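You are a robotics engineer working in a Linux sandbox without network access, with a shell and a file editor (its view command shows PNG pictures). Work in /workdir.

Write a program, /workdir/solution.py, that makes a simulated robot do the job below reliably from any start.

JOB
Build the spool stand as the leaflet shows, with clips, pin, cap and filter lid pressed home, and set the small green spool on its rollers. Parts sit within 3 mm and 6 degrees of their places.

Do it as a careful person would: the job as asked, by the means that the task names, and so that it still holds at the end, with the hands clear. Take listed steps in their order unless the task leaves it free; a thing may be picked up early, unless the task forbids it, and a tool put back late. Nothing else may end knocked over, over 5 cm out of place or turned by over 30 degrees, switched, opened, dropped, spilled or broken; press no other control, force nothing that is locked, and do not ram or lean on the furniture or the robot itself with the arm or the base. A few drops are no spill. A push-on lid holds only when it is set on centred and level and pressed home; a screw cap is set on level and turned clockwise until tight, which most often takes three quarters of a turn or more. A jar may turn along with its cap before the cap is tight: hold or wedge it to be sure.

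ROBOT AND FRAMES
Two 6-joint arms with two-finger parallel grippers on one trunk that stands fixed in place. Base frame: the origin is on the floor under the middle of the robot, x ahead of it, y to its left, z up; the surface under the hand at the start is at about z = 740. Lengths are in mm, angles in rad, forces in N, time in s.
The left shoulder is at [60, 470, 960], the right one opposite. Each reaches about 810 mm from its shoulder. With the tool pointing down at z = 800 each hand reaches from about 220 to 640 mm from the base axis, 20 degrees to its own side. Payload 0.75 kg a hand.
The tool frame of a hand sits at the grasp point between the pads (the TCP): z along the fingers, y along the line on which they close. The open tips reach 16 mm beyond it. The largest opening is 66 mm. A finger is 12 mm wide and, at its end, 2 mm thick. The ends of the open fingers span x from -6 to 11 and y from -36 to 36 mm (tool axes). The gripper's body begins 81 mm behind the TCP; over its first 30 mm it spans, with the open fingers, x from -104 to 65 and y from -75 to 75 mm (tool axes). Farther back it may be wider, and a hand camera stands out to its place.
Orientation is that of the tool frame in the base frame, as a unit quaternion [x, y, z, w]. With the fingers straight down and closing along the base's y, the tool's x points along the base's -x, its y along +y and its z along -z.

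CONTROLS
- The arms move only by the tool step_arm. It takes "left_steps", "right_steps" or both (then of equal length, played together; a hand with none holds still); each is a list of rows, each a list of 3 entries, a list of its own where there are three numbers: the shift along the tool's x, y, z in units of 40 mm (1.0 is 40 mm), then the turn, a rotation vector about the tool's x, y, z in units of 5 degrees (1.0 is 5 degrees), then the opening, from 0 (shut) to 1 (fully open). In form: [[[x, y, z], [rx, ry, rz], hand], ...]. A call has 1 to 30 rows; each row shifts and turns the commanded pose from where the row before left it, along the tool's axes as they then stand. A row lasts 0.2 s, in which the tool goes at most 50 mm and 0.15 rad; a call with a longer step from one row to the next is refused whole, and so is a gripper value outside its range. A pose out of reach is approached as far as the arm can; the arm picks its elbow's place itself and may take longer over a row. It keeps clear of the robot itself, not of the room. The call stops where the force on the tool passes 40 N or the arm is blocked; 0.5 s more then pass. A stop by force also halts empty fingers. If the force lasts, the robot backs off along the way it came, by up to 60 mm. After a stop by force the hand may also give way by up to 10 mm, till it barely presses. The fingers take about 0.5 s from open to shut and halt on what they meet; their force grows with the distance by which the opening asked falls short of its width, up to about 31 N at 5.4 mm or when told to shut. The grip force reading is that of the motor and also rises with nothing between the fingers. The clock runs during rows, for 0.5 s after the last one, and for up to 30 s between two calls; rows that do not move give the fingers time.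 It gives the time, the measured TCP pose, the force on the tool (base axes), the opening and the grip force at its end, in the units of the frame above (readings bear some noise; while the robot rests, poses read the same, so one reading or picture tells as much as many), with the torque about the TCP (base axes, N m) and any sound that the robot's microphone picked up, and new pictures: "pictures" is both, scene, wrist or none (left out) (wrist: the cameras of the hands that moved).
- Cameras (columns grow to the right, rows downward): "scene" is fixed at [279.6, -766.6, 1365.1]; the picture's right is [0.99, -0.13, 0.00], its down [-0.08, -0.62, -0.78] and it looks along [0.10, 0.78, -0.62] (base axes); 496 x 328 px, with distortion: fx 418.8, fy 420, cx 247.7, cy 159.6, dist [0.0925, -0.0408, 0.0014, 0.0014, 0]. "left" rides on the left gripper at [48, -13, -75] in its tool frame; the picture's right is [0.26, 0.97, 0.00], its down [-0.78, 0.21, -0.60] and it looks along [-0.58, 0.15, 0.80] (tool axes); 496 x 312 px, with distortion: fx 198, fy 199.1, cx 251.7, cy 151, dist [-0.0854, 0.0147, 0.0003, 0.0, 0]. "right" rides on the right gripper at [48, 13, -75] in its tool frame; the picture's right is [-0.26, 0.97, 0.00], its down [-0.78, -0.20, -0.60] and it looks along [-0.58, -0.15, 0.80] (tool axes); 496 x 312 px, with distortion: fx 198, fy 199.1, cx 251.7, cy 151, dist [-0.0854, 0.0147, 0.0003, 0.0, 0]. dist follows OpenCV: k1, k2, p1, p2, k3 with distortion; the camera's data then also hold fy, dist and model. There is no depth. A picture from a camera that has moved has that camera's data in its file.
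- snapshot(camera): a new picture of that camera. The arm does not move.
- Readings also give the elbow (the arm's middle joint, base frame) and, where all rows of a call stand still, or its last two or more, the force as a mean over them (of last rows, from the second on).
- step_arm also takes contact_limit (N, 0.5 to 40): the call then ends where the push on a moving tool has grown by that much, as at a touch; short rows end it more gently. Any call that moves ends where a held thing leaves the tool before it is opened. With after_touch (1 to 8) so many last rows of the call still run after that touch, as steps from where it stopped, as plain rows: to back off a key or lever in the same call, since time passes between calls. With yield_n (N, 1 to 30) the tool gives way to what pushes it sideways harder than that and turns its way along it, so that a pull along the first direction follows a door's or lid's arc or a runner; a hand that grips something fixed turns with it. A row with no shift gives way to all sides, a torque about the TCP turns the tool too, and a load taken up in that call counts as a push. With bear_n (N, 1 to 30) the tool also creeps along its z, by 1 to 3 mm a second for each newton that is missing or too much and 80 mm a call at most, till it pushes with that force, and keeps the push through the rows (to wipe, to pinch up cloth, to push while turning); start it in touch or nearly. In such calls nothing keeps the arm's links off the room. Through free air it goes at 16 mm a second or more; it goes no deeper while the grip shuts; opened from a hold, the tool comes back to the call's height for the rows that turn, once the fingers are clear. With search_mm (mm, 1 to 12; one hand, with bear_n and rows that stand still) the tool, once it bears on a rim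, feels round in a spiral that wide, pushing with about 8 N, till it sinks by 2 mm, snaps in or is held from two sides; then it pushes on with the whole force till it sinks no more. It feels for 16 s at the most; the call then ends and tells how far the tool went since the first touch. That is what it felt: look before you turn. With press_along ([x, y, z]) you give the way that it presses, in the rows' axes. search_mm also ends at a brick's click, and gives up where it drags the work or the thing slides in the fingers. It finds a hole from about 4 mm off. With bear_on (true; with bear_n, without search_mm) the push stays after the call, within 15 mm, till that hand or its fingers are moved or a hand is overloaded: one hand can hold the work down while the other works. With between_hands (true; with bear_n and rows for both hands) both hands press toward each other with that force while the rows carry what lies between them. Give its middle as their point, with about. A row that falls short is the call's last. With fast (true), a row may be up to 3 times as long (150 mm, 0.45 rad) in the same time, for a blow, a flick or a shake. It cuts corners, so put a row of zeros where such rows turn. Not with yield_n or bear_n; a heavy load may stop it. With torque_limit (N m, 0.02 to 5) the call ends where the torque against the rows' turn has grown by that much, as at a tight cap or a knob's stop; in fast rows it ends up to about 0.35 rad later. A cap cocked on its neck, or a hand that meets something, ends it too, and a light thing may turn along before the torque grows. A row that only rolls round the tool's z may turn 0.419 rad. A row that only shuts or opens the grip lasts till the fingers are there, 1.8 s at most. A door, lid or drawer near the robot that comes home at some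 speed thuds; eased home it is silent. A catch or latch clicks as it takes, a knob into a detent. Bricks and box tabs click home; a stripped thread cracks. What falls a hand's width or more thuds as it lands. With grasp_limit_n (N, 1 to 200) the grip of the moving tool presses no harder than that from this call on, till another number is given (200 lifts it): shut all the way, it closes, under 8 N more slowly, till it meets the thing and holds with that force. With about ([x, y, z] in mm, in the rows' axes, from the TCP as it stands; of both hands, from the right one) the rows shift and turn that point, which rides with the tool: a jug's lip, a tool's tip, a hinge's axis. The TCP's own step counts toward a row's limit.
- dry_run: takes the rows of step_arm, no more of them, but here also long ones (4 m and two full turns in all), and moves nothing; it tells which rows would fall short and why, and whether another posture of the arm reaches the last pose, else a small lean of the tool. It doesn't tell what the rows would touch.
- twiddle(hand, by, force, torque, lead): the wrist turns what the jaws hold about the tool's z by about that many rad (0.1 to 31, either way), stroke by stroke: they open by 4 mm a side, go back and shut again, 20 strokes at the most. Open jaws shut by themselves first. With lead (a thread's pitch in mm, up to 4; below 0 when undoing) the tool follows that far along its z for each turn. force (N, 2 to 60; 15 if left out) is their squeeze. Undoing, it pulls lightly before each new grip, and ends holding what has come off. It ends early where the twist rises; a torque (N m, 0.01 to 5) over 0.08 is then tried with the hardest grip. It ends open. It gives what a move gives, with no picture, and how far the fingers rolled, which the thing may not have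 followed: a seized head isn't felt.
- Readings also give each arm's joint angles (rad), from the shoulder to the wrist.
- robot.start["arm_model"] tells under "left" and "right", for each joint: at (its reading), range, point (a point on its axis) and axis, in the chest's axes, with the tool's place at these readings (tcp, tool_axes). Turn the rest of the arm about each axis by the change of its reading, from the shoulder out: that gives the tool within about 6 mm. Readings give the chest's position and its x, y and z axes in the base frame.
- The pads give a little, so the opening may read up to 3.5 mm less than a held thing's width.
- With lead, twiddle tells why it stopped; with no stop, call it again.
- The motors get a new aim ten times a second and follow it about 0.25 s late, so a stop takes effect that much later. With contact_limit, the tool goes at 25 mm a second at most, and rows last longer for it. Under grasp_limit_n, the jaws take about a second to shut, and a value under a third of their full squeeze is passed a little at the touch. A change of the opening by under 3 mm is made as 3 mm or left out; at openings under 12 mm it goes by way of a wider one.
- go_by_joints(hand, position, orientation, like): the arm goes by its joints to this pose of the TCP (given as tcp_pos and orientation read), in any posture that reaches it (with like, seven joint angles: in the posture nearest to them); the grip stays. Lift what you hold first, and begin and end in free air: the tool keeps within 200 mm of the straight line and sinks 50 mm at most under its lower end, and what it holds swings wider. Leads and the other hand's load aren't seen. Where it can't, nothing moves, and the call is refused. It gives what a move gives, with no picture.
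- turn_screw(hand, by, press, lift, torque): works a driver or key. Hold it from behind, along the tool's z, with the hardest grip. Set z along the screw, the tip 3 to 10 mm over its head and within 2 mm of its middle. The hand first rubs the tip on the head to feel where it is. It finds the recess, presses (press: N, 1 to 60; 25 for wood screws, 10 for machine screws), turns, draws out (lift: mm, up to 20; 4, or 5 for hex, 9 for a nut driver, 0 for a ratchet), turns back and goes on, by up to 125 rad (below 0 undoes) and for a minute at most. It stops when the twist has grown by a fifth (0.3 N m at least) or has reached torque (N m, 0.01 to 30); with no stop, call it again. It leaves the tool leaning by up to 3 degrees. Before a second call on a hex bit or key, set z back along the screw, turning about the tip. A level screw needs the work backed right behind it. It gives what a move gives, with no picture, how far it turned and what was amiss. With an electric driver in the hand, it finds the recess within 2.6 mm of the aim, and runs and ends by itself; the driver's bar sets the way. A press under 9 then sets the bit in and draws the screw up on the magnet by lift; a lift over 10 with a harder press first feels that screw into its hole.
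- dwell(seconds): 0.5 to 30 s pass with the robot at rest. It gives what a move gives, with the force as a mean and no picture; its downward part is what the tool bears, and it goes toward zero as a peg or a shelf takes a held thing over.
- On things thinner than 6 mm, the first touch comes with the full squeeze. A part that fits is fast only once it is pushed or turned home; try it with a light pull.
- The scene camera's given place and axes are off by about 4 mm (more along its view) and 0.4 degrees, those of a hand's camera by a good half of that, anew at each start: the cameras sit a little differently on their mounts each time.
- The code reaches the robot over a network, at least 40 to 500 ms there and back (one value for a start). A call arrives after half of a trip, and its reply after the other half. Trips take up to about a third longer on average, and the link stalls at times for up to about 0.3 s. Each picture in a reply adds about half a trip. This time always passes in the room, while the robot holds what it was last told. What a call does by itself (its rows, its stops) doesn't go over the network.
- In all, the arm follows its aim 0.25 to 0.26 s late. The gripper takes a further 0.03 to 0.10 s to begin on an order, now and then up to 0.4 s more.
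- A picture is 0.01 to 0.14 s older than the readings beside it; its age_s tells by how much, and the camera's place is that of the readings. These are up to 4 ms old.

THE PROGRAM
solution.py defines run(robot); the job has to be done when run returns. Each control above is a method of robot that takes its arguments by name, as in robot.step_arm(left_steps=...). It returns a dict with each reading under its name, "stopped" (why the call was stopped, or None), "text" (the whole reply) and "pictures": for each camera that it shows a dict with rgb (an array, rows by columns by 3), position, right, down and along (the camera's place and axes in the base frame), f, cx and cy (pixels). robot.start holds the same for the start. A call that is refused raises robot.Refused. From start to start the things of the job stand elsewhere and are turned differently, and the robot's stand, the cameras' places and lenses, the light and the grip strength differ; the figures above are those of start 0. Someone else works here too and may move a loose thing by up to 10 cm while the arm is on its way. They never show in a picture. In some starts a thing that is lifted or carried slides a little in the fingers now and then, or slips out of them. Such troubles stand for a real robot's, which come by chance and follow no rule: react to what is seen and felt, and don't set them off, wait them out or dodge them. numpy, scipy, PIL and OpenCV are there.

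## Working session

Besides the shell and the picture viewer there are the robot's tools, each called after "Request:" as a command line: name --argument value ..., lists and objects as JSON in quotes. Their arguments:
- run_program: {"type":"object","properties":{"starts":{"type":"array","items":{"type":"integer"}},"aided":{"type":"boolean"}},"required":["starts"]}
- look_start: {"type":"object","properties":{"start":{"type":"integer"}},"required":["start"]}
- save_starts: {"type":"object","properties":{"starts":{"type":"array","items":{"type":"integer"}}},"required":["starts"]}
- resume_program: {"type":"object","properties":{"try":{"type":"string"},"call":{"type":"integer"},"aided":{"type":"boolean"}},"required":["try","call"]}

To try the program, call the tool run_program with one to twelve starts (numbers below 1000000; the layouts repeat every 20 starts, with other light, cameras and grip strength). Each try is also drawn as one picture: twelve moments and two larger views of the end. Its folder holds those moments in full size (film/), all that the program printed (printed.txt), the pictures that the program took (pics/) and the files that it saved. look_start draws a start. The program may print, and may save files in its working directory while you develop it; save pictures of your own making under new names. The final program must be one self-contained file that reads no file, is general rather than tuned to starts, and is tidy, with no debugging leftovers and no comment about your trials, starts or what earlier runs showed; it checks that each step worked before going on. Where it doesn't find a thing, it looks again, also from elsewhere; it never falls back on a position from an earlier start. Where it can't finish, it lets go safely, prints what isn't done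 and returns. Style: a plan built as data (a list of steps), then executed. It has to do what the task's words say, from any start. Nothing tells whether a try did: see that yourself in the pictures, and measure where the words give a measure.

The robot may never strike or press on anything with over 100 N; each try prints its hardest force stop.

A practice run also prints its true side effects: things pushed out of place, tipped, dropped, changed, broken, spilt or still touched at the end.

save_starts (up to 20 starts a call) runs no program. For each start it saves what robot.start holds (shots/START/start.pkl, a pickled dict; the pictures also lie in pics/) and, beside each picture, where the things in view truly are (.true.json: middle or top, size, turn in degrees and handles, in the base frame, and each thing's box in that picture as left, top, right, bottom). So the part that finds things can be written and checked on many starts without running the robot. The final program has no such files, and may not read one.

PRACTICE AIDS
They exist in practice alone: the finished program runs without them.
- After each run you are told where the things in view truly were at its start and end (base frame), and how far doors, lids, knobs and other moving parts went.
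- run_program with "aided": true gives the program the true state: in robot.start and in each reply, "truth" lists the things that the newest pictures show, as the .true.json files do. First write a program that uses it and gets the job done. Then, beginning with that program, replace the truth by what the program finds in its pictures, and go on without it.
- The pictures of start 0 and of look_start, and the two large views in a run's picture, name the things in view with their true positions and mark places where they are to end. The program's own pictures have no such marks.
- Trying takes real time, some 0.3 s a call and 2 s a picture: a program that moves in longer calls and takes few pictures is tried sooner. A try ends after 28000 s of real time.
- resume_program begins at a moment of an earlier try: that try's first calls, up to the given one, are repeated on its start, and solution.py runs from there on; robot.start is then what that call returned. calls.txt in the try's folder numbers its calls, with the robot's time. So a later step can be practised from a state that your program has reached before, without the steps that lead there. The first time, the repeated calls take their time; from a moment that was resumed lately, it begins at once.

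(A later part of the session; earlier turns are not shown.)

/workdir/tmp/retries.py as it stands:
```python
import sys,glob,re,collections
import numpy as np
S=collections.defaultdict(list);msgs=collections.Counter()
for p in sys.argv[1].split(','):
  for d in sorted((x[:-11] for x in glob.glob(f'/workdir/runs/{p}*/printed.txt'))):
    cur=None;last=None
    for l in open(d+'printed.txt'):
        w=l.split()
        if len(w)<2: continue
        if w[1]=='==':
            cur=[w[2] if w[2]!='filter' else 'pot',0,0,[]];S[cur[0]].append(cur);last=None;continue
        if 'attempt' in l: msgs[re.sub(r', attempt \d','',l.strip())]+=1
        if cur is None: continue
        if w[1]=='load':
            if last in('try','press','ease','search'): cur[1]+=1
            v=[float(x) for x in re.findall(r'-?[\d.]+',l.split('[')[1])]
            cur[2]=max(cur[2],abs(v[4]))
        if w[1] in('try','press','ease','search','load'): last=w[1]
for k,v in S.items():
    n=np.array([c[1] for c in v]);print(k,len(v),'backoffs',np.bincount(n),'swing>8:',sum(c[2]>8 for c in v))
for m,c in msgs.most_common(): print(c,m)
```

Request:
run_program --starts '[472,473,474,475,476,477,478,479,480,481,482,483]' --aided true

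```text
start 472: the program ran to its end; ended at 699 s after 332 calls; force stops 0; side effects: none; picture: runs/063_start472/film.png
truly, at the start (base frame, mm): spool stand base middle [341.0, -16.0, 750.0], turned -98.0 degrees; side cheek middle [348.0, 395.0, 770.0], turned -103.0 degrees; spool roller middle [347.0, 304.0, 758.0], turned -103.0 degrees; side cheek middle [406.0, 382.0, 770.0], turned -103.0 degrees; spool roller middle [335.0, 251.0, 758.0], turned -103.0 degrees; filter pot middle [424.0, -245.0, 761.0], turned -105.0 degrees; filter wad middle [406.0, -312.0, 759.0], turned -105.0 degrees; guide pulley middle [478.0, -332.0, 751.0], turned -105.0 degrees; small green spool middle [477.0, 311.0, 814.0], turned -103.0 degrees; axle clip middle [353.0, -220.0, 756.0], turned -105.0 degrees; axle clip middle [339.0, -273.0, 756.0], turned -105.0 degrees; axle clip middle [324.0, -327.0, 756.0], turned -105.0 degrees; axle clip middle [310.0, -380.0, 756.0], turned -105.0 degrees; filter lid middle [387.0, -385.0, 752.0], turned -105.0 degrees; pulley pin middle [497.0, -264.0, 764.0], turned -105.0 degrees; pin cap middle [459.0, -404.0, 751.0], turned -105.0 degrees
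truly, at the end (base frame, mm): spool stand base middle [356.0, -38.0, 750.0], turned -57.0 degrees; side cheek middle [302.0, -17.0, 772.0], turned -56.0 degrees; spool roller middle [309.0, 34.0, 780.0], turned -57.0 degrees; side cheek middle [358.0, 20.0, 772.0], turned 124.0 degrees; spool roller middle [352.0, -30.0, 780.0], turned 123.0 degrees; filter pot middle [385.0, -80.0, 763.0], turned -81.0 degrees; guide pulley middle [411.0, -122.0, 767.0], turned -36.0 degrees; small green spool middle [332.0, 3.0, 851.0], turned -57.0 degrees; axle clip middle [281.0, 15.0, 798.0], turned -56.0 degrees; axle clip middle [323.0, -49.0, 798.0], turned -57.0 degrees; filter lid middle [385.0, -80.0, 782.0], turned -80.0 degrees; pin cap middle [411.0, -122.0, 783.0], turned -62.0 degrees; spool stand fittings tray middle [407.0, -324.0, 748.0], turned -105.0 degrees; spool stand parts tray middle [418.0, 323.0, 746.0], turned -103.0 degrees

start 473: the program ran to its end; ended at 656 s after 326 calls; force stops 0; side effects: none; picture: runs/063_start473/film.png
truly, at the start (base frame, mm): spool stand base middle [405.0, -4.0, 750.0], turned -166.0 degrees; side cheek middle [320.0, 395.0, 770.0], turned -94.0 degrees; spool roller middle [333.0, 305.0, 758.0], turned -94.0 degrees; side cheek middle [380.0, 390.0, 770.0], turned -94.0 degrees; spool roller middle [329.0, 250.0, 758.0], turned -94.0 degrees; filter pot middle [420.0, -167.0, 761.0], turned -94.0 degrees; filter wad middle [415.0, -236.0, 759.0], turned -94.0 degrees; guide pulley middle [490.0, -242.0, 751.0], turned -94.0 degrees; small green spool middle [461.0, 331.0, 814.0], turned -94.0 degrees; axle clip middle [346.0, -156.0, 756.0], turned -94.0 degrees; axle clip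 middle [342.0, -211.0, 756.0], turned -94.0 degrees; axle clip middle [338.0, -266.0, 756.0], turned -94.0 degrees; axle clip middle [333.0, -321.0, 756.0], turned -94.0 degrees; filter lid middle [409.0, -311.0, 752.0], turned -94.0 degrees; pulley pin middle [495.0, -172.0, 764.0], turned -94.0 degrees; pin cap middle [484.0, -317.0, 751.0], turned -94.0 degrees
truly, at the end (base frame, mm): spool stand base middle [387.0, -15.0, 750.0], turned -36.0 degrees; side cheek middle [329.0, -15.0, 772.0], turned -35.0 degrees; spool roller middle [317.0, 34.0, 780.0], turned -36.0 degrees; filter pot middle [429.0, -45.0, 763.0], turned -83.0 degrees; guide pulley middle [469.0, -73.0, 767.0], turned -108.0 degrees; small green spool middle [349.0, 13.0, 851.0], turned -36.0 degrees; axle clip middle [298.0, 7.0, 798.0], turned -35.0 degrees; axle clip middle [360.0, -37.0, 798.0], turned -36.0 degrees; filter lid middle [429.0, -45.0, 782.0], turned -70.0 degrees; pin cap middle [469.0, -73.0, 783.0], turned -69.0 degrees; spool stand parts tray middle [400.0, 334.0, 746.0], turned -94.0 degrees; spool stand fittings tray middle [420.0, -251.0, 748.0], turned -94.0 degrees

start 474: the program ran to its end; ended at 666 s after 337 calls; force stops 0; side effects: none; picture: runs/063_start474/film.png
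truly, at the start (base frame, mm): spool stand base middle [344.0, 90.0, 750.0], turned 96.0 degrees; side cheek middle [329.0, 452.0, 770.0], turned -89.0 degrees; spool roller middle [351.0, 364.0, 758.0], turned -89.0 degrees; side cheek middle [389.0, 454.0, 770.0], turned -89.0 degrees; spool roller middle [352.0, 309.0, 758.0], turned -89.0 degrees; filter pot middle [400.0, -157.0, 761.0], turned -87.0 degrees; filter wad middle [404.0, -227.0, 759.0], turned -87.0 degrees; guide pulley middle [479.0, -222.0, 751.0], turned -87.0 degrees; small green spool middle [475.0, 402.0, 814.0], turned -89.0 degrees; axle clip middle [325.0, -156.0, 756.0], turned -87.0 degrees; axle clip middle [328.0, -211.0, 756.0], turned -87.0 degrees; axle clip middle [332.0, -266.0, 756.0], turned -87.0 degrees; axle clip middle [335.0, -321.0, 756.0], turned -87.0 degrees; filter lid middle [409.0, -302.0, 752.0], turned -87.0 degrees; pulley pin middle [475.0, -152.0, 764.0], turned -87.0 degrees; pin cap middle [484.0, -297.0, 751.0], turned -87.0 degrees
truly, at the end (base frame, mm): spool stand base middle [381.0, -19.0, 750.0], turned -13.0 degrees; side cheek middle [327.0, -41.0, 772.0], turned -13.0 degrees; spool roller middle [297.0, 0.0, 780.0], turned -13.0 degrees; side cheek middle [343.0, 25.0, 772.0], turned 167.0 degrees; spool roller middle [372.0, -18.0, 780.0], turned 167.0 degrees; filter pot middle [432.0, -31.0, 763.0], turned -78.0 degrees; guide pulley middle [479.0, -43.0, 767.0], turned -100.0 degrees; small green spool middle [335.0, -9.0, 851.0], turned -13.0 degrees; axle clip middle [380.0, 16.0, 798.0], turned -14.0 degrees; axle clip middle [306.0, 34.0, 798.0], turned 167.0 degrees; axle clip middle [364.0, -50.0, 798.0], turned 166.0 degrees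; axle clip middle [290.0, -32.0, 798.0], turned 166.0 degrees; filter lid middle [432.0, -31.0, 782.0], turned -73.0 degrees; pin cap middle [479.0, -43.0, 783.0], turned -63.0 degrees; spool stand parts tray middle [416.0, 400.0, 746.0], turned -89.0 degrees; spool stand fittings tray middle [411.0, -236.0, 748.0], turned -87.0 degrees

start 475: the program ran to its end; ended at 729 s after 343 calls; force stops 0; side effects: none; picture: runs/063_start475/film.png
truly, at the start (base frame, mm): spool stand base middle [466.0, 52.0, 750.0], turned -74.0 degrees; side cheek middle [360.0, 396.0, 770.0], turned -95.0 degrees; spool roller middle [373.0, 305.0, 758.0], turned -95.0 degrees; side cheek middle [420.0, 391.0, 770.0], turned -95.0 degrees; spool roller middle [368.0, 251.0, 758.0], turned -95.0 degrees; filter pot middle [479.0, -203.0, 761.0], turned -106.0 degrees; filter wad middle [459.0, -270.0, 759.0], turned -106.0 degrees; guide pulley middle [531.0, -291.0, 751.0], turned -106.0 degrees; small green spool middle [500.0, 330.0, 814.0], turned -95.0 degrees; axle clip middle [408.0, -177.0, 756.0], turned -106.0 degrees; axle clip middle [393.0, -230.0, 756.0], turned -106.0 degrees; axle clip middle [378.0, -283.0, 756.0], turned -106.0 degrees; axle clip middle [362.0, -336.0, 756.0], turned -106.0 degrees; filter lid middle [439.0, -342.0, 752.0], turned -106.0 degrees; pulley pin middle [551.0, -223.0, 764.0], turned -106.0 degrees; pin cap middle [511.0, -363.0, 751.0], turned -106.0 degrees
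truly, at the end (base frame, mm): spool stand base middle [397.0, -30.0, 750.0], turned -44.0 degrees; side cheek middle [340.0, -22.0, 772.0], turned -44.0 degrees; side cheek middle [387.0, 27.0, 772.0], turned 136.0 degrees; spool roller middle [391.0, -23.0, 780.0], turned 136.0 degrees; filter pot middle [434.0, -65.0, 763.0], turned -110.0 degrees; guide pulley middle [470.0, -99.0, 767.0], turned -167.0 degrees; small green spool middle [363.0, 3.0, 851.0], turned -44.0 degrees; axle clip middle [312.0, 5.0, 798.0], turned -44.0 degrees; axle clip middle [367.0, -48.0, 798.0], turned -45.0 degrees; filter lid middle [434.0, -65.0, 782.0], turned -72.0 degrees; pin cap middle [470.0, -99.0, 783.0], turned -67.0 degrees; spool stand parts tray middle [440.0, 334.0, 746.0], turned -95.0 degrees; spool stand fittings tray middle [459.0, -286.0, 748.0], turned -105.0 degrees

start 476: the program ran to its end; ended at 1098 s after 641 calls; force stops 0; side effects: none; picture: runs/063_start476/film.png
truly, at the start (base frame, mm): spool stand base middle [484.0, 33.0, 750.0], turned 47.0 degrees; side cheek middle [364.0, 355.0, 770.0], turned -73.0 degrees; spool roller middle [409.0, 276.0, 758.0], turned -73.0 degrees; side cheek middle [422.0, 372.0, 770.0], turned -73.0 degrees; spool roller middle [424.0, 223.0, 758.0], turned -73.0 degrees; filter pot middle [455.0, -168.0, 761.0], turned -88.0 degrees; filter wad middle [458.0, -238.0, 759.0], turned -88.0 degrees; guide pulley middle [533.0, -235.0, 751.0], turned -88.0 degrees; small green spool middle [518.0, 345.0, 814.0], turned -73.0 degrees; axle clip middle [380.0, -166.0, 756.0], turned -88.0 degrees; axle clip middle [382.0, -221.0, 756.0], turned -88.0 degrees; axle clip middle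 [385.0, -276.0, 756.0], turned -88.0 degrees; axle clip middle [387.0, -331.0, 756.0], turned -88.0 degrees; filter lid middle [461.0, -313.0, 752.0], turned -88.0 degrees; pulley pin middle [530.0, -165.0, 764.0], turned -88.0 degrees; pin cap middle [536.0, -310.0, 751.0], turned -88.0 degrees
truly, at the end (base frame, mm): spool stand base middle [432.0, -13.0, 750.0], turned -22.0 degrees; side cheek middle [376.0, -26.0, 772.0], turned -22.0 degrees; spool roller middle [353.0, 20.0, 780.0], turned -22.0 degrees; side cheek middle [402.0, 37.0, 772.0], turned 158.0 degrees; spool roller middle [424.0, -9.0, 780.0], turned 157.0 degrees; filter pot middle [479.0, -32.0, 763.0], turned -88.0 degrees; guide pulley middle [525.0, -51.0, 767.0], turned -92.0 degrees; small green spool middle [389.0, 6.0, 851.0], turned -23.0 degrees; axle clip middle [411.0, -41.0, 798.0], turned 157.0 degrees; axle clip middle [340.0, -12.0, 798.0], turned 158.0 degrees; axle clip middle [366.0, 51.0, 798.0], turned -21.0 degrees; axle clip middle [437.0, 22.0, 798.0], turned -23.0 degrees; filter lid middle [479.0, -32.0, 782.0], turned -64.0 degrees; pin cap middle [525.0, -51.0, 783.0], turned -81.0 degrees; spool stand parts tray middle [461.0, 330.0, 746.0], turned -73.0 degrees; spool stand fittings tray middle [466.0, -249.0, 748.0], turned -87.0 degrees

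start 477: the program ran to its end; ended at 593 s after 310 calls; force stops 0; side effects: none; picture: runs/063_start477/film.png
truly, at the start (base frame, mm): spool stand base middle [396.0, 18.0, 750.0], turned -140.0 degrees; side cheek middle [321.0, 359.0, 770.0], turned -80.0 degrees; spool roller middle [356.0, 274.0, 758.0], turned -80.0 degrees; side cheek middle [381.0, 369.0, 770.0], turned -80.0 degrees; spool roller middle [366.0, 220.0, 758.0], turned -80.0 degrees; filter pot middle [425.0, -254.0, 761.0], turned -102.0 degrees; filter wad middle [409.0, -322.0, 759.0], turned -102.0 degrees; guide pulley middle [483.0, -338.0, 751.0], turned -102.0 degrees; small green spool middle [473.0, 331.0, 814.0], turned -80.0 degrees; axle clip middle [352.0, -233.0, 756.0], turned -102.0 degrees; axle clip middle [341.0, -286.0, 756.0], turned -102.0 degrees; axle clip middle [329.0, -340.0, 756.0], turned -102.0 degrees; axle clip middle [317.0, -394.0, 756.0], turned -102.0 degrees; filter lid middle [393.0, -395.0, 752.0], turned -102.0 degrees; pulley pin middle [498.0, -270.0, 764.0], turned -102.0 degrees; pin cap middle [466.0, -412.0, 751.0], turned -102.0 degrees
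truly, at the end (base frame, mm): spool stand base middle [317.0, -46.0, 750.0], turned -102.0 degrees; side cheek middle [361.0, -7.0, 772.0], turned -102.0 degrees; side cheek middle [294.0, 7.0, 772.0], turned 78.0 degrees; spool roller middle [320.0, -38.0, 780.0], turned -102.0 degrees; guide pulley middle [296.0, -145.0, 767.0], turned -68.0 degrees; small green spool middle [328.0, 0.0, 851.0], turned -102.0 degrees; axle clip middle [303.0, 44.0, 798.0], turned -103.0 degrees; axle clip middle [286.0, -30.0, 798.0], turned -103.0 degrees; filter lid middle [307.0, -97.0, 782.0], turned -59.0 degrees; pin cap middle [296.0, -145.0, 783.0], turned -41.0 degrees; spool stand fittings tray middle [409.0, -336.0, 748.0], turned -102.0 degrees; spool stand parts tray middle [414.0, 320.0, 746.0], turned -80.0 degrees

start 478: the program ran to its end; ended at 690 s after 312 calls; force stops 0; side effects: none; picture: runs/063_start478/film.png
truly, at the start (base frame, mm): spool stand base middle [429.0, -9.0, 750.0], turned -52.0 degrees; side cheek middle [363.0, 340.0, 770.0], turned -85.0 degrees; spool roller middle [391.0, 253.0, 758.0], turned -85.0 degrees; side cheek middle [423.0, 345.0, 770.0], turned -85.0 degrees; spool roller middle [396.0, 198.0, 758.0], turned -85.0 degrees; filter pot middle [475.0, -221.0, 761.0], turned -88.0 degrees; filter wad middle [477.0, -291.0, 759.0], turned -88.0 degrees; guide pulley middle [552.0, -288.0, 751.0], turned -88.0 degrees; small green spool middle [512.0, 299.0, 814.0], turned -85.0 degrees; axle clip middle [399.0, -218.0, 756.0], turned -88.0 degrees; axle clip middle [401.0, -273.0, 756.0], turned -88.0 degrees; axle clip middle [403.0, -328.0, 756.0], turned -88.0 degrees; axle clip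 middle [405.0, -383.0, 756.0], turned -88.0 degrees; filter lid middle [480.0, -366.0, 752.0], turned -88.0 degrees; pulley pin middle [550.0, -218.0, 764.0], turned -88.0 degrees; pin cap middle [555.0, -363.0, 751.0], turned -88.0 degrees
truly, at the end (base frame, mm): spool stand base middle [422.0, -24.0, 750.0], turned -39.0 degrees; side cheek middle [364.0, -20.0, 772.0], turned -39.0 degrees; side cheek middle [407.0, 33.0, 772.0], turned 141.0 degrees; spool roller middle [415.0, -19.0, 780.0], turned 141.0 degrees; filter pot middle [462.0, -57.0, 763.0], turned -80.0 degrees; small green spool middle [386.0, 7.0, 851.0], turned -39.0 degrees; axle clip middle [334.0, 4.0, 798.0], turned -39.0 degrees; axle clip middle [393.0, -44.0, 798.0], turned -40.0 degrees; filter lid middle [462.0, -57.0, 782.0], turned -70.0 degrees; pin cap middle [500.0, -87.0, 783.0], turned -112.0 degrees; spool stand fittings tray middle [481.0, -301.0, 748.0], turned -88.0 degrees; spool stand parts tray middle [452.0, 292.0, 746.0], turned -85.0 degrees

start 479: the program ran to its end; ended at 699 s after 343 calls; force stops 0; side effects: none; picture: runs/063_start479/film.png
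truly, at the start (base frame, mm): spool stand base middle [333.0, 90.0, 750.0], turned 81.0 degrees; side cheek middle [310.0, 447.0, 770.0], turned -90.0 degrees; spool roller middle [329.0, 358.0, 758.0], turned -90.0 degrees; side cheek middle [370.0, 447.0, 770.0], turned -90.0 degrees; spool roller middle [329.0, 303.0, 758.0], turned -90.0 degrees; filter pot middle [432.0, -132.0, 761.0], turned -92.0 degrees; filter wad middle [429.0, -202.0, 759.0], turned -92.0 degrees; guide pulley middle [504.0, -206.0, 751.0], turned -92.0 degrees; small green spool middle [455.0, 392.0, 814.0], turned -90.0 degrees; axle clip middle [357.0, -124.0, 756.0], turned -92.0 degrees; axle clip middle [355.0, -179.0, 756.0], turned -92.0 degrees; axle clip middle [352.0, -234.0, 756.0], turned -92.0 degrees; axle clip middle [350.0, -289.0, 756.0], turned -92.0 degrees; filter lid middle [426.0, -277.0, 752.0], turned -92.0 degrees; pulley pin middle [507.0, -136.0, 764.0], turned -92.0 degrees; pin cap middle [501.0, -281.0, 751.0], turned -92.0 degrees
truly, at the end (base frame, mm): spool stand base middle [359.0, -30.0, 750.0], turned -5.0 degrees; side cheek middle [309.0, -60.0, 772.0], turned 175.0 degrees; side cheek middle [315.0, 8.0, 772.0], turned 175.0 degrees; spool roller middle [350.0, -29.0, 780.0], turned 175.0 degrees; filter pot middle [409.0, -35.0, 763.0], turned -81.0 degrees; guide pulley middle [459.0, -38.0, 767.0], turned 67.0 degrees; small green spool middle [312.0, -25.0, 851.0], turned -5.0 degrees; axle clip middle [353.0, 5.0, 798.0], turned 174.0 degrees; axle clip middle [277.0, 11.0, 798.0], turned 174.0 degrees; axle clip middle [347.0, -63.0, 798.0], turned 174.0 degrees; axle clip middle [271.0, -57.0, 798.0], turned 174.0 degrees; filter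 lid middle [409.0, -35.0, 782.0], turned -69.0 degrees; pin cap middle [459.0, -39.0, 783.0], turned -71.0 degrees; spool stand parts tray middle [395.0, 393.0, 746.0], turned -91.0 degrees; spool stand fittings tray middle [431.0, -216.0, 748.0], turned -92.0 degrees; spool stand leaflet middle [666.0, 232.0, 873.0], turned -90.0 degrees

start 480: the program ran to its end; ended at 603 s after 305 calls; force stops 0; side effects: none; picture: runs/063_start480/film.png
truly, at the start (base frame, mm): spool stand base middle [432.0, 56.0, 750.0], turned 91.0 degrees; side cheek middle [369.0, 394.0, 770.0], turned -84.0 degrees; spool roller middle [399.0, 308.0, 758.0], turned -84.0 degrees; side cheek middle [429.0, 400.0, 770.0], turned -84.0 degrees; spool roller middle [405.0, 253.0, 758.0], turned -84.0 degrees; filter pot middle [434.0, -185.0, 761.0], turned -75.0 degrees; filter wad middle [452.0, -253.0, 759.0], turned -75.0 degrees; guide pulley middle [524.0, -234.0, 751.0], turned -75.0 degrees; small green spool middle [519.0, 357.0, 814.0], turned -84.0 degrees; axle clip middle [360.0, -199.0, 756.0], turned -75.0 degrees; axle clip middle [374.0, -252.0, 756.0], turned -75.0 degrees; axle clip middle [388.0, -305.0, 756.0], turned -75.0 degrees; axle clip middle [402.0, -358.0, 756.0], turned -75.0 degrees; filter lid middle [471.0, -325.0, 752.0], turned -75.0 degrees; pin cap middle [543.0, -306.0, 751.0], turned -75.0 degrees; spool stand fittings tray middle [459.0, -261.0, 748.0], turned -75.0 degrees
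truly, at the end (base frame, mm): spool stand base middle [405.0, -20.0, 750.0], turned -25.0 degrees; side cheek middle [348.0, -30.0, 772.0], turned -25.0 degrees; spool roller middle [397.0, -15.0, 780.0], turned 155.0 degrees; filter pot middle [451.0, -42.0, 763.0], turned -62.0 degrees; guide pulley middle [496.0, -62.0, 767.0], turned -79.0 degrees; small green spool middle [362.0, 1.0, 851.0], turned -25.0 degrees; axle clip middle [382.0, -46.0, 798.0], turned 155.0 degrees; axle clip middle [313.0, -14.0, 798.0], turned 155.0 degrees; filter lid middle [451.0, -42.0, 782.0], turned -37.0 degrees; pin cap middle [496.0, -62.0, 783.0], turned -81.0 degrees; spool stand parts tray middle [460.0, 351.0, 746.0], turned -84.0 degrees; spool stand fittings tray middle [458.0, -262.0, 748.0], turned -75.0 degrees

start 481: the program ran to its end; ended at 704 s after 365 calls; force stops 0; side effects: none; picture: runs/063_start481/film.png
truly, at the start (base frame, mm): spool stand base middle [476.0, 100.0, 750.0], turned -74.0 degrees; side cheek middle [331.0, 474.0, 770.0], turned -85.0 degrees; spool roller middle [359.0, 387.0, 758.0], turned -85.0 degrees; side cheek middle [391.0, 479.0, 770.0], turned -85.0 degrees; spool roller middle [364.0, 332.0, 758.0], turned -85.0 degrees; filter pot middle [389.0, -148.0, 761.0], turned -75.0 degrees; filter wad middle [407.0, -215.0, 759.0], turned -75.0 degrees; guide pulley middle [480.0, -195.0, 751.0], turned -75.0 degrees; small green spool middle [481.0, 434.0, 814.0], turned -85.0 degrees; axle clip middle [315.0, -163.0, 756.0], turned -75.0 degrees; axle clip middle [330.0, -216.0, 756.0], turned -75.0 degrees; axle clip middle [344.0, -269.0, 756.0], turned -75.0 degrees; axle clip middle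 [359.0, -322.0, 756.0], turned -75.0 degrees; filter lid middle [427.0, -287.0, 752.0], turned -75.0 degrees; pulley pin middle [461.0, -128.0, 764.0], turned -75.0 degrees; pin cap middle [500.0, -267.0, 751.0], turned -75.0 degrees
truly, at the end (base frame, mm): spool stand base middle [377.0, 15.0, 750.0], turned -23.0 degrees; side cheek middle [320.0, 2.0, 772.0], turned -23.0 degrees; filter pot middle [424.0, -6.0, 763.0], turned -62.0 degrees; guide pulley middle [470.0, -25.0, 767.0], turned 82.0 degrees; small green spool middle [334.0, 35.0, 851.0], turned -23.0 degrees; axle clip middle [355.0, -13.0, 798.0], turned 156.0 degrees; axle clip middle [285.0, 17.0, 798.0], turned 155.0 degrees; filter lid middle [424.0, -6.0, 782.0], turned -44.0 degrees; pin cap middle [470.0, -25.0, 784.0], turned -52.0 degrees; spool stand parts tray middle [421.0, 427.0, 746.0], turned -85.0 degrees; spool stand fittings tray middle [416.0, -225.0, 748.0], turned -74.0 degrees

start 482: the program ran to its end; ended at 639 s after 327 calls; force stops 0; side effects: none; picture: runs/063_start482/film.png
truly, at the start (base frame, mm): spool stand base middle [427.0, 53.0, 750.0], turned 108.0 degrees; side cheek middle [290.0, 416.0, 770.0], turned -85.0 degrees; spool roller middle [317.0, 329.0, 758.0], turned -85.0 degrees; side cheek middle [350.0, 421.0, 770.0], turned -85.0 degrees; spool roller middle [322.0, 274.0, 758.0], turned -85.0 degrees; filter pot middle [350.0, -186.0, 761.0], turned -94.0 degrees; filter wad middle [345.0, -256.0, 759.0], turned -94.0 degrees; guide pulley middle [420.0, -261.0, 751.0], turned -94.0 degrees; small green spool middle [439.0, 375.0, 814.0], turned -85.0 degrees; axle clip middle [275.0, -177.0, 756.0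], turned -94.0 degrees; axle clip middle [272.0, -231.0, 756.0], turned -94.0 degrees; axle clip middle [268.0, -286.0, 756.0], turned -94.0 degrees; axle clip middle [265.0, -341.0, 756.0], turned -94.0 degrees; filter lid middle [341.0, -331.0, 752.0], turned -94.0 degrees; pulley pin middle [425.0, -191.0, 764.0], turned -94.0 degrees; pin cap middle [415.0, -336.0, 751.0], turned -94.0 degrees
truly, at the end (base frame, mm): spool stand base middle [326.0, -1.0, 750.0], turned -18.0 degrees; side cheek middle [271.0, -19.0, 772.0], turned -18.0 degrees; filter pot middle [375.0, -16.0, 763.0], turned -70.0 degrees; guide pulley middle [422.0, -32.0, 767.0], turned -95.0 degrees; small green spool middle [281.0, 14.0, 851.0], turned -18.0 degrees; axle clip middle [307.0, -30.0, 798.0], turned 161.0 degrees; axle clip middle [234.0, -7.0, 798.0], turned 162.0 degrees; filter lid middle [375.0, -16.0, 782.0], turned -49.0 degrees; pin cap middle [422.0, -32.0, 783.0], turned -71.0 degrees; spool stand parts tray middle [379.0, 369.0, 746.0], turned -86.0 degrees; spool stand fittings tray middle [348.0, -267.0, 748.0], turned -94.0 degrees

start 483: the program ran to its end; ended at 652 s after 352 calls; force stops 0; side effects: none; picture: runs/063_start483/film.png
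truly, at the start (base frame, mm): spool stand base middle [486.0, 37.0, 750.0], turned 67.0 degrees; side cheek middle [345.0, 430.0, 770.0], turned -87.0 degrees; spool roller middle [369.0, 342.0, 758.0], turned -87.0 degrees; side cheek middle [405.0, 433.0, 770.0], turned -87.0 degrees; spool roller middle [372.0, 287.0, 758.0], turned -87.0 degrees; filter pot middle [432.0, -186.0, 761.0], turned -80.0 degrees; filter wad middle [443.0, -255.0, 759.0], turned -80.0 degrees; guide pulley middle [517.0, -242.0, 751.0], turned -80.0 degrees; small green spool middle [493.0, 383.0, 814.0], turned -87.0 degrees; axle clip middle [357.0, -193.0, 756.0], turned -80.0 degrees; axle clip middle [366.0, -247.0, 756.0], turned -80.0 degrees; axle clip middle [375.0, -302.0, 756.0], turned -80.0 degrees; axle clip middle [384.0, -356.0, 756.0], turned -80.0 degrees; filter lid middle [456.0, -329.0, 752.0], turned -80.0 degrees; pulley pin middle [506.0, -173.0, 764.0], turned -80.0 degrees; pin cap middle [530.0, -316.0, 751.0], turned -80.0 degrees
truly, at the end (base frame, mm): spool stand base middle [425.0, -18.0, 750.0], turned -28.0 degrees; side cheek middle [367.0, -25.0, 772.0], turned -28.0 degrees; spool roller middle [416.0, -14.0, 780.0], turned 152.0 degrees; filter pot middle [470.0, -43.0, 763.0], turned -77.0 degrees; guide pulley middle [514.0, -66.0, 767.0], turned 54.0 degrees; small green spool middle [382.0, 3.0, 851.0], turned -28.0 degrees; axle clip middle [400.0, -43.0, 798.0], turned 151.0 degrees; axle clip middle [333.0, -7.0, 798.0], turned 151.0 degrees; filter lid middle [470.0, -43.0, 782.0], turned -36.0 degrees; pin cap middle [513.0, -66.0, 783.0], turned -72.0 degrees; spool stand parts tray middle [433.0, 380.0, 746.0], turned -88.0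 degrees; spool stand fittings tray middle [447.0, -266.0, 748.0], turned -80.0 degrees
```

```bash
cd /workdir; python3 tmp/retries.py 063; python3 tmp/entry.py 063 cheek,roller,clip,pot,wad,pulley; grep -L "is built" runs/063*/printed.txt; grep -c attempt runs/063*/printed.txt | tr '\n' ' '
```

```text
cheek 25 backoffs [20  4  0  0  0  0  0  0  0  0  0  0  0  1] swing>8: 0
roller 24 backoffs [24] swing>8: 0
clip 48 backoffs [41  4  3] swing>8: 0
pot 12 backoffs [9 3] swing>8: 0
wad 13 backoffs [12  1] swing>8: 0
lid 12 backoffs [12] swing>8: 0
pin 12 backoffs [12] swing>8: 0
pulley 13 backoffs [11  2] swing>8: 0
cap 12 backoffs [8 3 1] swing>8: 0
spool 15 backoffs [15] swing>8: 0
3 spool on the rollers: the part sits off its middle
1 wad in the pot: the part has shifted in the fingers
1 cheek in its slot: the part does not go home
1 pulley on the pin: the part is not as it was
cheek True 25 before 4.3 at first try 4.4
cheek False 17 before 4.1 at first try 3.7
    476 47 [ 2.1  0.5 22. ] [ 4.8 -2.  16.2] False [0.3 0.7 9.4]
    476 75 [-8.4  2.5 20.8] [-7.   2.8 15.2] False [-0.  -0.5  7.6]
    476 88 [ 1.3 -3.5 19.4] [ 3.2 -0.9 13.3] False [-0.4  0.3  3.7]
    476 99 [-6.6  0.6 24.7] [-6.6  3.2  8.3] False [-3.2  1.7  6.4]
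    476 106 [ 3.9  0.9 21.7] [ 4.9 -2.6 15.7] False [ 1.2 -1.6 14. ]
    476 116 [-3.7  2.9 26.2] [-3.4  1.4 12.7] False [-0.8  0.3  9.6]
    476 125 [ 3.3 -2.8 26.9] [ 2.5 -1.8 14.7] False [-0.4  0.1  4.8]
    476 134 [-3.3  4.1 24.5] [-2.6  0.8 14.1] False [-1.6  0.6  9.6]
    476 141 [ 1.  -0.8 26.8] [ 1.5 -2.2 15.4] False [-1.5 -0.6 14.3]
    476 151 [-1.8  0.7 25.6] [-0.9  0.4 12.8] False [-1.1  0.2 10.6]
    476 159 [ 2.3 -1.2 26. ] [ 0.4 -0.8 15.1] False [-1.1 -3.6 14.9]
    476 169 [-3.1  2.1 24.7] [-2.9  1.1 11.2] False [-0.6 -0.2 10.3]
    476 179 [ 4.2  1.8 26.1] [ 4.2 -1.4 15. ] False [ 4.3 -1.5 14.9]
    476 187 [-4.1 -0.3 25.9] [-0.7 -0.2 14.3] False [-0.8 -0.3 10.6]
    477 67 [-1.2  1.5 25. ] [ 1.7  2.2 17.3] False [ 1.7  2.2 17.3]
    479 63 [-5.1  0.4 22.1] [-3.4 -0.7 15.7] False [-3.5 -0.8 15.2]
    481 40 [ 4.1  1.2 21.5] [ 4.5 -3.1 17.2] False [-4.4 -0.3  7.3]
roller True 24 before 1.8 at first try 1.0
clip True 48 before 1.9 at first try 1.0
clip False 10 before 2.0 at first try 1.6
    472 140 [ 0.1  1.7 18.5] [ 2.4  1.7 14. ] False [ 2.4  1.7 14. ]
    472 146 [ 0.7  0.2 22.2] [ 1.3  1.2 14. ] False [ 1.3  1.2 14. ]
    472 186 [-0.3  0.9 19.1] [1.8 1.2 7.1] False [1.6 0.8 3.3]
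    476 382 [-0.4 -1.7 12.1] [-0.3  0.3  7.8] False [-0.3  0.1  4.5]
    476 400 [-0.8 -1.6 17.8] [0.6 1.2 7. ] False [0.1 0.4 4.2]
    476 447 [-1.9  0.4 14.5] [1.4 1.5 9.6] False [1.4 3.6 8.5]
    479 122 [-2.6  0.3 14.6] [ 1.   1.3 11.5] False [ 1.   1.3 11.5]
    481 124 [-1.9 -1.8 12.6] [-0.1 -0.8  8.8] False [0.2 0.8 1.1]
    483 113 [-3.1 -4.   8.9] [ 0.6  0.8 11.6] False [ 0.6  0.8 11.6]
    483 118 [-0.2 -0.6 22.6] [ 0.9  1.5 11. ] False [ 0.9  1.5 11. ]
pot True 12 before 1.6 at first try 0.5
pot False 3 before 0.7 at first try 2.5
    473 185 [-0.5 -0.7 17.4] [ 0.8  0.3 13.5] False [ 0.8  0.3 13.5]
    478 185 [ 0.  -1.1 17.5] [ 1.5  1.1 13.2] False [ 1.5  1.1 13.2]
    481 226 [-0.2 -0.2 17.3] [ 3.2  3.7 13.9] False [ 3.2  3.7 13.9]
wad True 13 before 2.0 at first try 0.9
wad False 1 before 3.1 at first try 5.8
    477 199 [-1.6 -2.7 26.1] [ 3.5  4.6 25.2] False [ 3.5  4.6 25.2]
lid True 12 before 1.7 at first try 0.8
pin True 12 before 1.6 at first try 1.0
pulley True 12 before 1.8 at first try 1.3
pulley False 2 before 1.5 at first try 1.8
    474 252 [ 0.9  0.1 30. ] [ 2.1  1.8 26.5] False [ 3.1  3.2 26.3]
    483 271 [-1.7  1.3 30.5] [ 0.1 -0.8 21.6] False [1.9 1.8 8.4]
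cap True 12 before 1.6 at first try 0.7
cap False 5 before 1.1 at first try 2.8
spool True 15 before 1.4 at first try 0.9
runs/063_start472/printed.txt:0 runs/063_start473/printed.txt:1 runs/063_start474/printed.txt:1 runs/063_start475/printed.txt:1 runs/063_start476/printed.txt:1 runs/063_start477/printed.txt:1 runs/063_start478/printed.txt:0 runs/063_start479/printed.txt:0 runs/063_start480/printed.txt:0 runs/063_start481/printed.txt:0 runs/063_start482/printed.txt:0 runs/063_start483/printed.txt:1 
```

```bash
cd /workdir && grep -v found runs/063_start476/printed.txt | grep -v '^$' | awk '$1>=18 && $1<=100' | cut -c1-130; echo; grep -v found runs/063_start477/printed.txt | awk '$1>=188 && $1<=204' | cut -c1-130;  grep -v found runs/063_start481/printed.txt | awk '$1>=221 && $1<=227' | cut -c1-130
```

```text
 18 base[480.1  33.3] clip[ 379.6 -222.3] clip[ 382.4 -277.4] clip[ 377.  -167.2] pot[ 452.5 -168.6] wad[ 455.8 -238.6] holder[ 52
 18 route 30 [480.1  33.3  47. ] [424.1 -14.7 -23. ] 100 -> 11 30 left
 19 route 30 [480.6  32.8  46.8] [424.6 -15.2 -23.2] 100 -> 11 30 left
 25 base down [2.2 -0.7 0.4 | -0.2 -0.1 -0.1]
 29 slid [-3.6 -3.5 0.8 | -0.3 -0.3 -0.4] [-12.7  18.1   5. ]
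 30 slid [-3.6 -3.3 0.8 | -0.3 -0.3 -0.3] [-12.4  19.3   4.2]
 31 slid [-3.5 -2.5 0.8 | -0.4 -0.4 0.2] [-10.1  15.6   3.8]
 31 slid [-3.4 -2.7 0.5 | -0.4 -0.4 0.2] [-10.1  15.6   3.8] 
 34 route 5 [428.3 -12.6 -22.6] [420.3 -20.6 -22.6] 12 -> 9 5 right
 34 == cheek in its slot left price 7 lean 5/5
 35 hover True 0.88 [1.2 0.6 -0.0 | -0.4 1.1 -0.1]
 36 around True 0.94 [3.7 -2.2 2.5 | -0.3 -0.6 0.2]
 41 shut 6.5 31.0 True 0.93 [0.5 -0.7 0.6 | -0.1 -0.1 0.0]
 43 seat 1.00 [0.7 1.1 44.0 | 0.7 0.3 -0.2]
 43 load 0.93 [-0.7 0.7 -0.7 | -0.3 0.1 0.2]
 44 seat 1.00 [2.1 0.5 22.0 | -1.4 -4.4 -0.1]
 46 aim [-0.1 -0.4 24.0 | -0.2 -0.0 0.3]
 47 try 14.8 [4.8 -2.0 16.2 | -2.1 -4.8 -0.1] [ 0.9 -2.3  5. ] 
 48 try 14.8 [1.1 0.2 8.0 | -1.6 -4.2 -0.1] [ 2.  -3.5  3.6] 
 50 try 9.3 [0.3 0.7 11.1 | -2.4 -5.0 0.2] [0.  2.7 2.7] 
 51 try 9.3 [0.3 0.7 9.4 | -2.4 -5.0 0.2] [-3.6  9.5  3.4] 
 52 seat 0.97 [-1.9 -0.4 50.8 | -0.1 0.0 -0.2]
 52 load 0.79 [-0.6 0.6 -0.7 | -0.2 0.2 0.2]
 53 seat 0.99 [-3.0 2.3 24.6 | 1.8 4.5 0.1]
 54 aim [0.6 0.2 23.2 | 0.0 0.2 -0.0]
 55 try 14.8 [-2.4 1.6 13.5 | 2.1 4.7 0.1] [-1.   2.8  2.6] 
 57 try 9.3 [0.0 0.4 11.1 | 2.7 5.0 -0.1] [-9.5 13.4  0. ] 
 58 try 9.3 [-0.4 0.7 4.7 | 2.4 5.0 -0.1] [  8.4 -16.5  -1. ] 
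 59 try 2.5 [0.3 0.4 -1.5 | 0.3 -0.0 0.1] [ 11.4 -17.3  -2.8] 
 62 left True 0.87 [0.2 -0.1 -1.4 | -0.0 -0.0 0.1] 
 62 == cheek in its slot left price 8 lean 1/0
 63 hover True 0.76 [0.6 -0.1 -0.2 | 0.1 -0.2 0.0]
 64 around True 0.88 [1.2 -2.3 0.3 | -0.4 -0.3 -0.3]
 67 shut 6.5 30.6 True 0.96 [-0.1 -0.8 0.7 | 0.5 -0.6 -0.2]
 69 seat 0.98 [2.3 1.0 47.1 | -0.2 -0.2 0.4]
 69 load 0.92 [-2.3 0.3 0.2 | -0.4 -7.7 0.6]
 70 seat 1.00 [-8.4 2.5 20.8 | 2.0 4.6 -0.1]
 74 aim [1.2 4.1 21.2 | -0.0 -0.3 0.6]
 75 try 14.8 [-7.0 2.8 15.2 | 1.8 4.5 -0.4] [ 5.1 -3.3  2.1] 
 76 try 14.8 [-8.0 3.2 11.6 | 1.9 4.9 -0.4] [ 5.7 -6.3  0.5] left hand out of reach, approached as far as the arm can: row 1 (row 
 78 try 9.3 [-7.6 3.6 9.1 | 1.7 4.6 -0.6] [-8.   8.6  2.6] 
 79 try 2.5 [-0.0 -0.5 7.6 | 0.4 -0.1 -0.7] [ 12.5 -10.8  -2.1] 
 82 seat 1.00 [-0.2 -1.4 63.1 | -0.4 -0.4 -0.8]
 82 load 0.95 [-1.5 0.4 -0.2 | -0.7 -7.0 0.5]
 83 seat 1.00 [1.3 -3.5 19.4 | -1.2 -4.1 -0.1]
 87 aim [-1.7 -2.5 28.2 | -0.1 -0.1 -0.2]
 88 try 14.8 [3.2 -0.9 13.3 | -2.0 -4.8 -0.1] [ 4.4 -5.8  7.6] 
 90 try 9.3 [0.1 0.5 5.6 | -2.4 -5.2 0.1] [ 3.  -2.2  4.3] 
 91 try 2.5 [-0.5 0.2 3.6 | -0.0 -0.0 -0.0] [-15.9  18.4   5.3] 
 92 try 2.5 [-0.4 0.3 3.7 | 0.2 0.1 -0.1] [-9.3 11.   8. ] 
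 93 seat 1.00 [0.3 -0.2 51.6 | -0.4 -0.1 0.0]
 93 load 0.94 [-1.3 0.5 -0.3 | -0.6 -6.6 0.7]
 94 seat 1.00 [-6.6 0.6 24.7 | 2.0 4.6 -0.2]
 98 aim [5.5 -7.3 45.2 | -2.3 -1.8 -0.3]
 99 try 14.8 [-6.6 3.2 8.3 | 2.0 4.8 0.2] [ 10.9 -12.9   9.2] 

189 left True 0.91 [0.1 0.0 1.4 | 1.0 1.5 0.0] 
189 == wad in the pot right price 64 lean 0/0
190 hover True 0.98 [-0.4 -0.1 0.0 | 0.1 -0.0 -3.7]
191 around True 0.95 [-2.1 2.1 1.5 | 0.2 -1.1 1.6]
193 shut 17.7 33.0 True 0.64 [-0.5 0.2 -0.9 | -0.5 0.2 -0.4]
195 seat 1.00 [-2.0 -3.1 56.4 | -0.1 0.2 0.1]
195 load 0.59 [0.4 0.2 0.9 | 0.6 0.1 1.4]
196 seat 1.00 [-1.6 -2.7 26.1 | -1.0 0.6 -0.5]
198 aim [0.2 0.4 28.1 | -0.2 0.2 -0.2]
199 try 20.5 [3.5 4.6 25.2 | 0.9 -0.6 -0.1] [-1.  -1.4  9.9] 
200 seat 1.00 [2.0 2.8 58.2 | 0.4 -0.3 0.2]
200 load 0.81 [-1.0 -0.0 2.1 | -1.5 -2.2 -3.8]
201 seat 1.00 [3.0 1.9 31.6 | 0.2 -0.1 -0.2]
203 aim [-0.6 0.5 29.0 | -0.1 0.2 0.2]
204 try 20.5 [0.3 1.1 19.0 | 0.3 -0.2 -0.1] [0.7 1.7 3.5] 
222 seat 1.00 [-2.2 -0.7 45.3 | -0.2 0.6 0.0]
222 load 0.85 [0.1 -0.3 2.1 | 0.7 -0.8 0.5]
223 seat 1.00 [-0.2 -0.2 17.3 | -0.3 0.2 0.1]
225 aim [-0.6 -0.2 20.6 | 0.2 -0.2 0.0]
226 try 10.5 [3.2 3.7 13.9 | 0.7 -0.7 -0.1] [-10.9 -11.4   4. ] 
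227 seat 1.00 [0.4 -0.4 45.8 | -0.3 -0.1 0.1]
227 load 0.86 [0.0 -0.4 2.2 | 0.7 -0.9 0.4]
```

```bash
cd /workdir && cat tmp/slips.py | head -30; grep -v found runs/063_start476/printed.txt | grep -v '^$' | awk '($1>=186 && $1<=250) || /attempt/' | grep -v " try \| seat \| aim " | cut -c1-130; cat src/f_arm.py
```

```text
import pickle,numpy as np,glob,re,sys
NAME={'clip':'clip','pot':'filter pot','lid':'lid','pin':'pulley pin','pulley':'guide pulley','cap':'cap','wad':'wad','cheek':'cheek'}
st={}
for d in sorted(d for p in sys.argv[1].split(',') for d in glob.glob(f'runs/{p}*/')):
    R={c:r for c,_,_,r in pickle.load(open(d+'replies.pkl','rb'))[1:]}
    kind=None;prev=0;pend=None
    def tilt(c):
        T=[t for t in R[c].get('truth') or [] if NAME[kind] in t['name']]
        return max(T,key=lambda t:t['centre'][2])['tilt'] if T else -1
    for l in open(d+'printed.txt'):
        w=l.split()
        if len(w)<3: continue
        if w[1]=='==': kind=w[3] if w[2]=='filter' else w[2];prev=0;pend=None;n=0
        if kind not in NAME: continue
        if w[1]=='load':
            v=[float(x) for x in re.findall(r'-?[\d.]+',l.split('[')[1])];n+=1
            pend=(int(w[0]),w[2],v,tilt(int(w[0])),prev,n);prev=v[4]
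        elif w[1]=='seat' and pend and int(w[0])>pend[0]:
            t=tilt(int(w[0]))
            if kind!='cheek' and pend[5]==1: st.setdefault(kind,[]).append((float(pend[1]),t))
            if (abs(pend[2][4]-pend[4])>3.5 or (t>3 and pend[5]==1 and kind!='cheek')) and not('466' in d and pend[0]>170): print(d[5:-1],pend[0],kind,'agree',pend[1],'est',pend[2],'true tilt then',pend[3],'next',t)
            pend=None
for k,v in st.items(): v=np.array(v);print(k,len(v),'agree %.2f min %.2f'%(v[:,0].mean(),v[:,0].min()),'tilt',np.bincount(v[:,1].clip(0).astype(int)))
191 load 0.83 [7.0 0.3 -4.5 | -0.4 4.4 1.6]
cheek in its slot, attempt 1: the part does not go home
# ---------------------------------------------------------------- arm kinematics

UPPER_ARM, ELBOW_BEND, FOREARM, HAND_LENGTH = 305.93, 0.1958, 300.0, 199.8
JOINT_RANGES = np.array([[-3.05, 3.05], [-1.81, 1.22], [0.04, 3.1], [-3.05, 3.05], [0.25, 2.19], [-3.05, 3.05]])
JOINT_SPARE = np.array([0.05, 0.04, 0.5, 0.1, 0.08, 0.15])


def shoulder(side):
    return np.array([60.0, 470.0 if side == "left" else -470.0, 960.0])


def links(side, q):
    """The frames that the six joints turn, and the tool's pose."""
    T, frames = pose(shoulder(side)), []
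    for axis, angle, length in zip((Z, Y, Y, Z, Y, Z), q + (0, ELBOW_BEND, -ELBOW_BEND, 0, 0, 0),
                                   (0, UPPER_ARM, FOREARM, 0, 0, HAND_LENGTH)):
        T = T @ spin(axis, angle)
        frames.append((T[:3, 3], T[:3, :3] @ axis))
        T = T @ shift(z=length)
    return frames, T


def tool_pose(side, q):
    return links(side, q)[1]


def arm_points(side, T):
    """Points along the forearm and the hand, for a tool pose."""
    (elbow, _), (wrist, _) = links(side, joints_for(side, T))[0][2:4]
    return np.vstack([np.linspace(elbow, wrist, 8), np.linspace(wrist, T[:3, 3], 6)])


def joint_twists(side, q):
    """Shift of the origin and turn, in the base frame, for each joint's turn (one per column)."""
    return np.array([np.r_[np.cross(point, axis), axis] for point, axis in links(side, q)[0]]).T


def joints_for(side, T):
    """Joint angles for a tool pose, with the elbow up; too far a pose gives a straight arm."""
    wrist = T[:3, 3] - T[:3, 2] * HAND_LENGTH - shoulder(side)
    far = min(np.linalg.norm(wrist), UPPER_ARM + FOREARM - 0.01)
    swing, dip = np.arctan2(wrist[1], wrist[0]), np.arctan2(np.hypot(*wrist[:2]), wrist[2])
    upper, fore = (np.arccos(np.clip((a * a + far * far - b * b) / (2 * a * far), -1, 1))
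                   for a, b in ((UPPER_ARM, FOREARM), (FOREARM, UPPER_ARM)))
    M = (spin(Z, swing) @ spin(Y, dip + fore))[:3, :3].T @ T[:3, :3]
    return np.array([swing, dip - upper - ELBOW_BEND, upper + fore + ELBOW_BEND, np.arctan2(M[1, 2], M[0, 2]),
                     np.arccos(np.clip(M[2, 2], -1, 1)), np.arctan2(M[2, 1], -M[2, 0])])


def within_reach(side, T, spare=JOINT_SPARE):
    """Whether the arm takes this pose with something to spare at each joint."""
    q = joints_for(side, T)
    return bool(((q > JOINT_RANGES[:, 0] + spare) & (q < JOINT_RANGES[:, 1] - spare)).all())


def downward(yaw, lean=0.0):
    """The tool pointing down with its camera looking along yaw, its tips leaning that way."""
    return spin(Z, yaw) @ spin(Y, np.pi - lean)
```

```bash
cd /workdir && for s in 473 474 475 483; do grep -B8 -A14 "attempt" runs/063_start$s/printed.txt | grep -v "^$" | grep -E "attempt|left |load|aim|==" | cut -c1-130; echo; done
```

```text
287 load 0.94 [0.8 -0.8 -1.1 | 0.6 -0.0 -0.2]
291 aim [-0.1 0.0 24.8 | 0.1 0.0 -0.2]
301 left True 1.00 [-1.1 -2.7 1.3 | 4.2 -0.1 0.2] 
spool on the rollers, attempt 1: the part sits off its middle
302 == spool on the rollers left price 1 lean 4/0
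312 load 0.92 [0.8 0.5 1.1 | -1.3 -2.5 -0.2]
316 aim [-0.3 0.4 25.7 | 0.3 0.2 -0.3]
324 left True 0.98 [-0.5 0.3 0.2 | -0.1 -0.0 0.1] 

303 load 0.92 [-0.4 -0.2 1.0 | -0.1 1.3 -0.2]
305 aim [-0.4 0.7 26.1 | -0.3 -0.1 0.2]
311 left True 0.96 [-1.6 -1.9 0.2 | -0.1 0.3 0.1] 
spool on the rollers, attempt 1: the part sits off its middle
312 == spool on the rollers right price 4 lean 0/0
323 load 0.99 [-0.9 0.1 -0.7 | 0.4 0.1 0.1]
325 aim [-0.5 0.4 26.3 | 0.2 0.1 -0.1]
335 left True 0.92 [-1.3 -0.2 0.6 | -0.0 0.1 -0.0] 

194 left True 0.90 [0.0 0.0 1.6 | 0.8 0.0 0.0] 
194 == wad in the pot right price 64 lean 0/0
203 load 0.68 [-0.1 -0.1 -2.8 | 0.8 -0.8 1.1]
wad in the pot, attempt 1: the part has shifted in the fingers
212 == wad in the pot right price 64 lean 1/0
219 load 0.59 [0.6 0.1 0.4 | 0.7 0.1 -0.1]
222 aim [-0.4 -0.6 28.5 | -0.2 0.2 0.2]
228 left True 1.00 [-0.0 0.1 -0.5 | -1.2 -1.6 -0.1] 
228 == lid on the pot right price 11 lean 0/0

318 load 0.79 [0.1 0.3 -0.6 | -0.9 0.1 -0.3]
322 aim [-0.1 0.7 25.8 | 0.3 -0.0 0.1]
329 left True 0.99 [0.3 1.8 0.2 | -0.9 -0.8 3.7] 
spool on the rollers, attempt 1: the part sits off its middle
330 == spool on the rollers left price 4 lean 6/5
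339 load 0.98 [0.2 -0.8 -0.8 | 0.7 -0.1 -0.2]
343 aim [0.1 -0.0 26.5 | 0.1 -0.1 0.1]
350 left True 0.99 [-1.6 -2.1 -0.1 | -0.0 0.2 0.0] 
```

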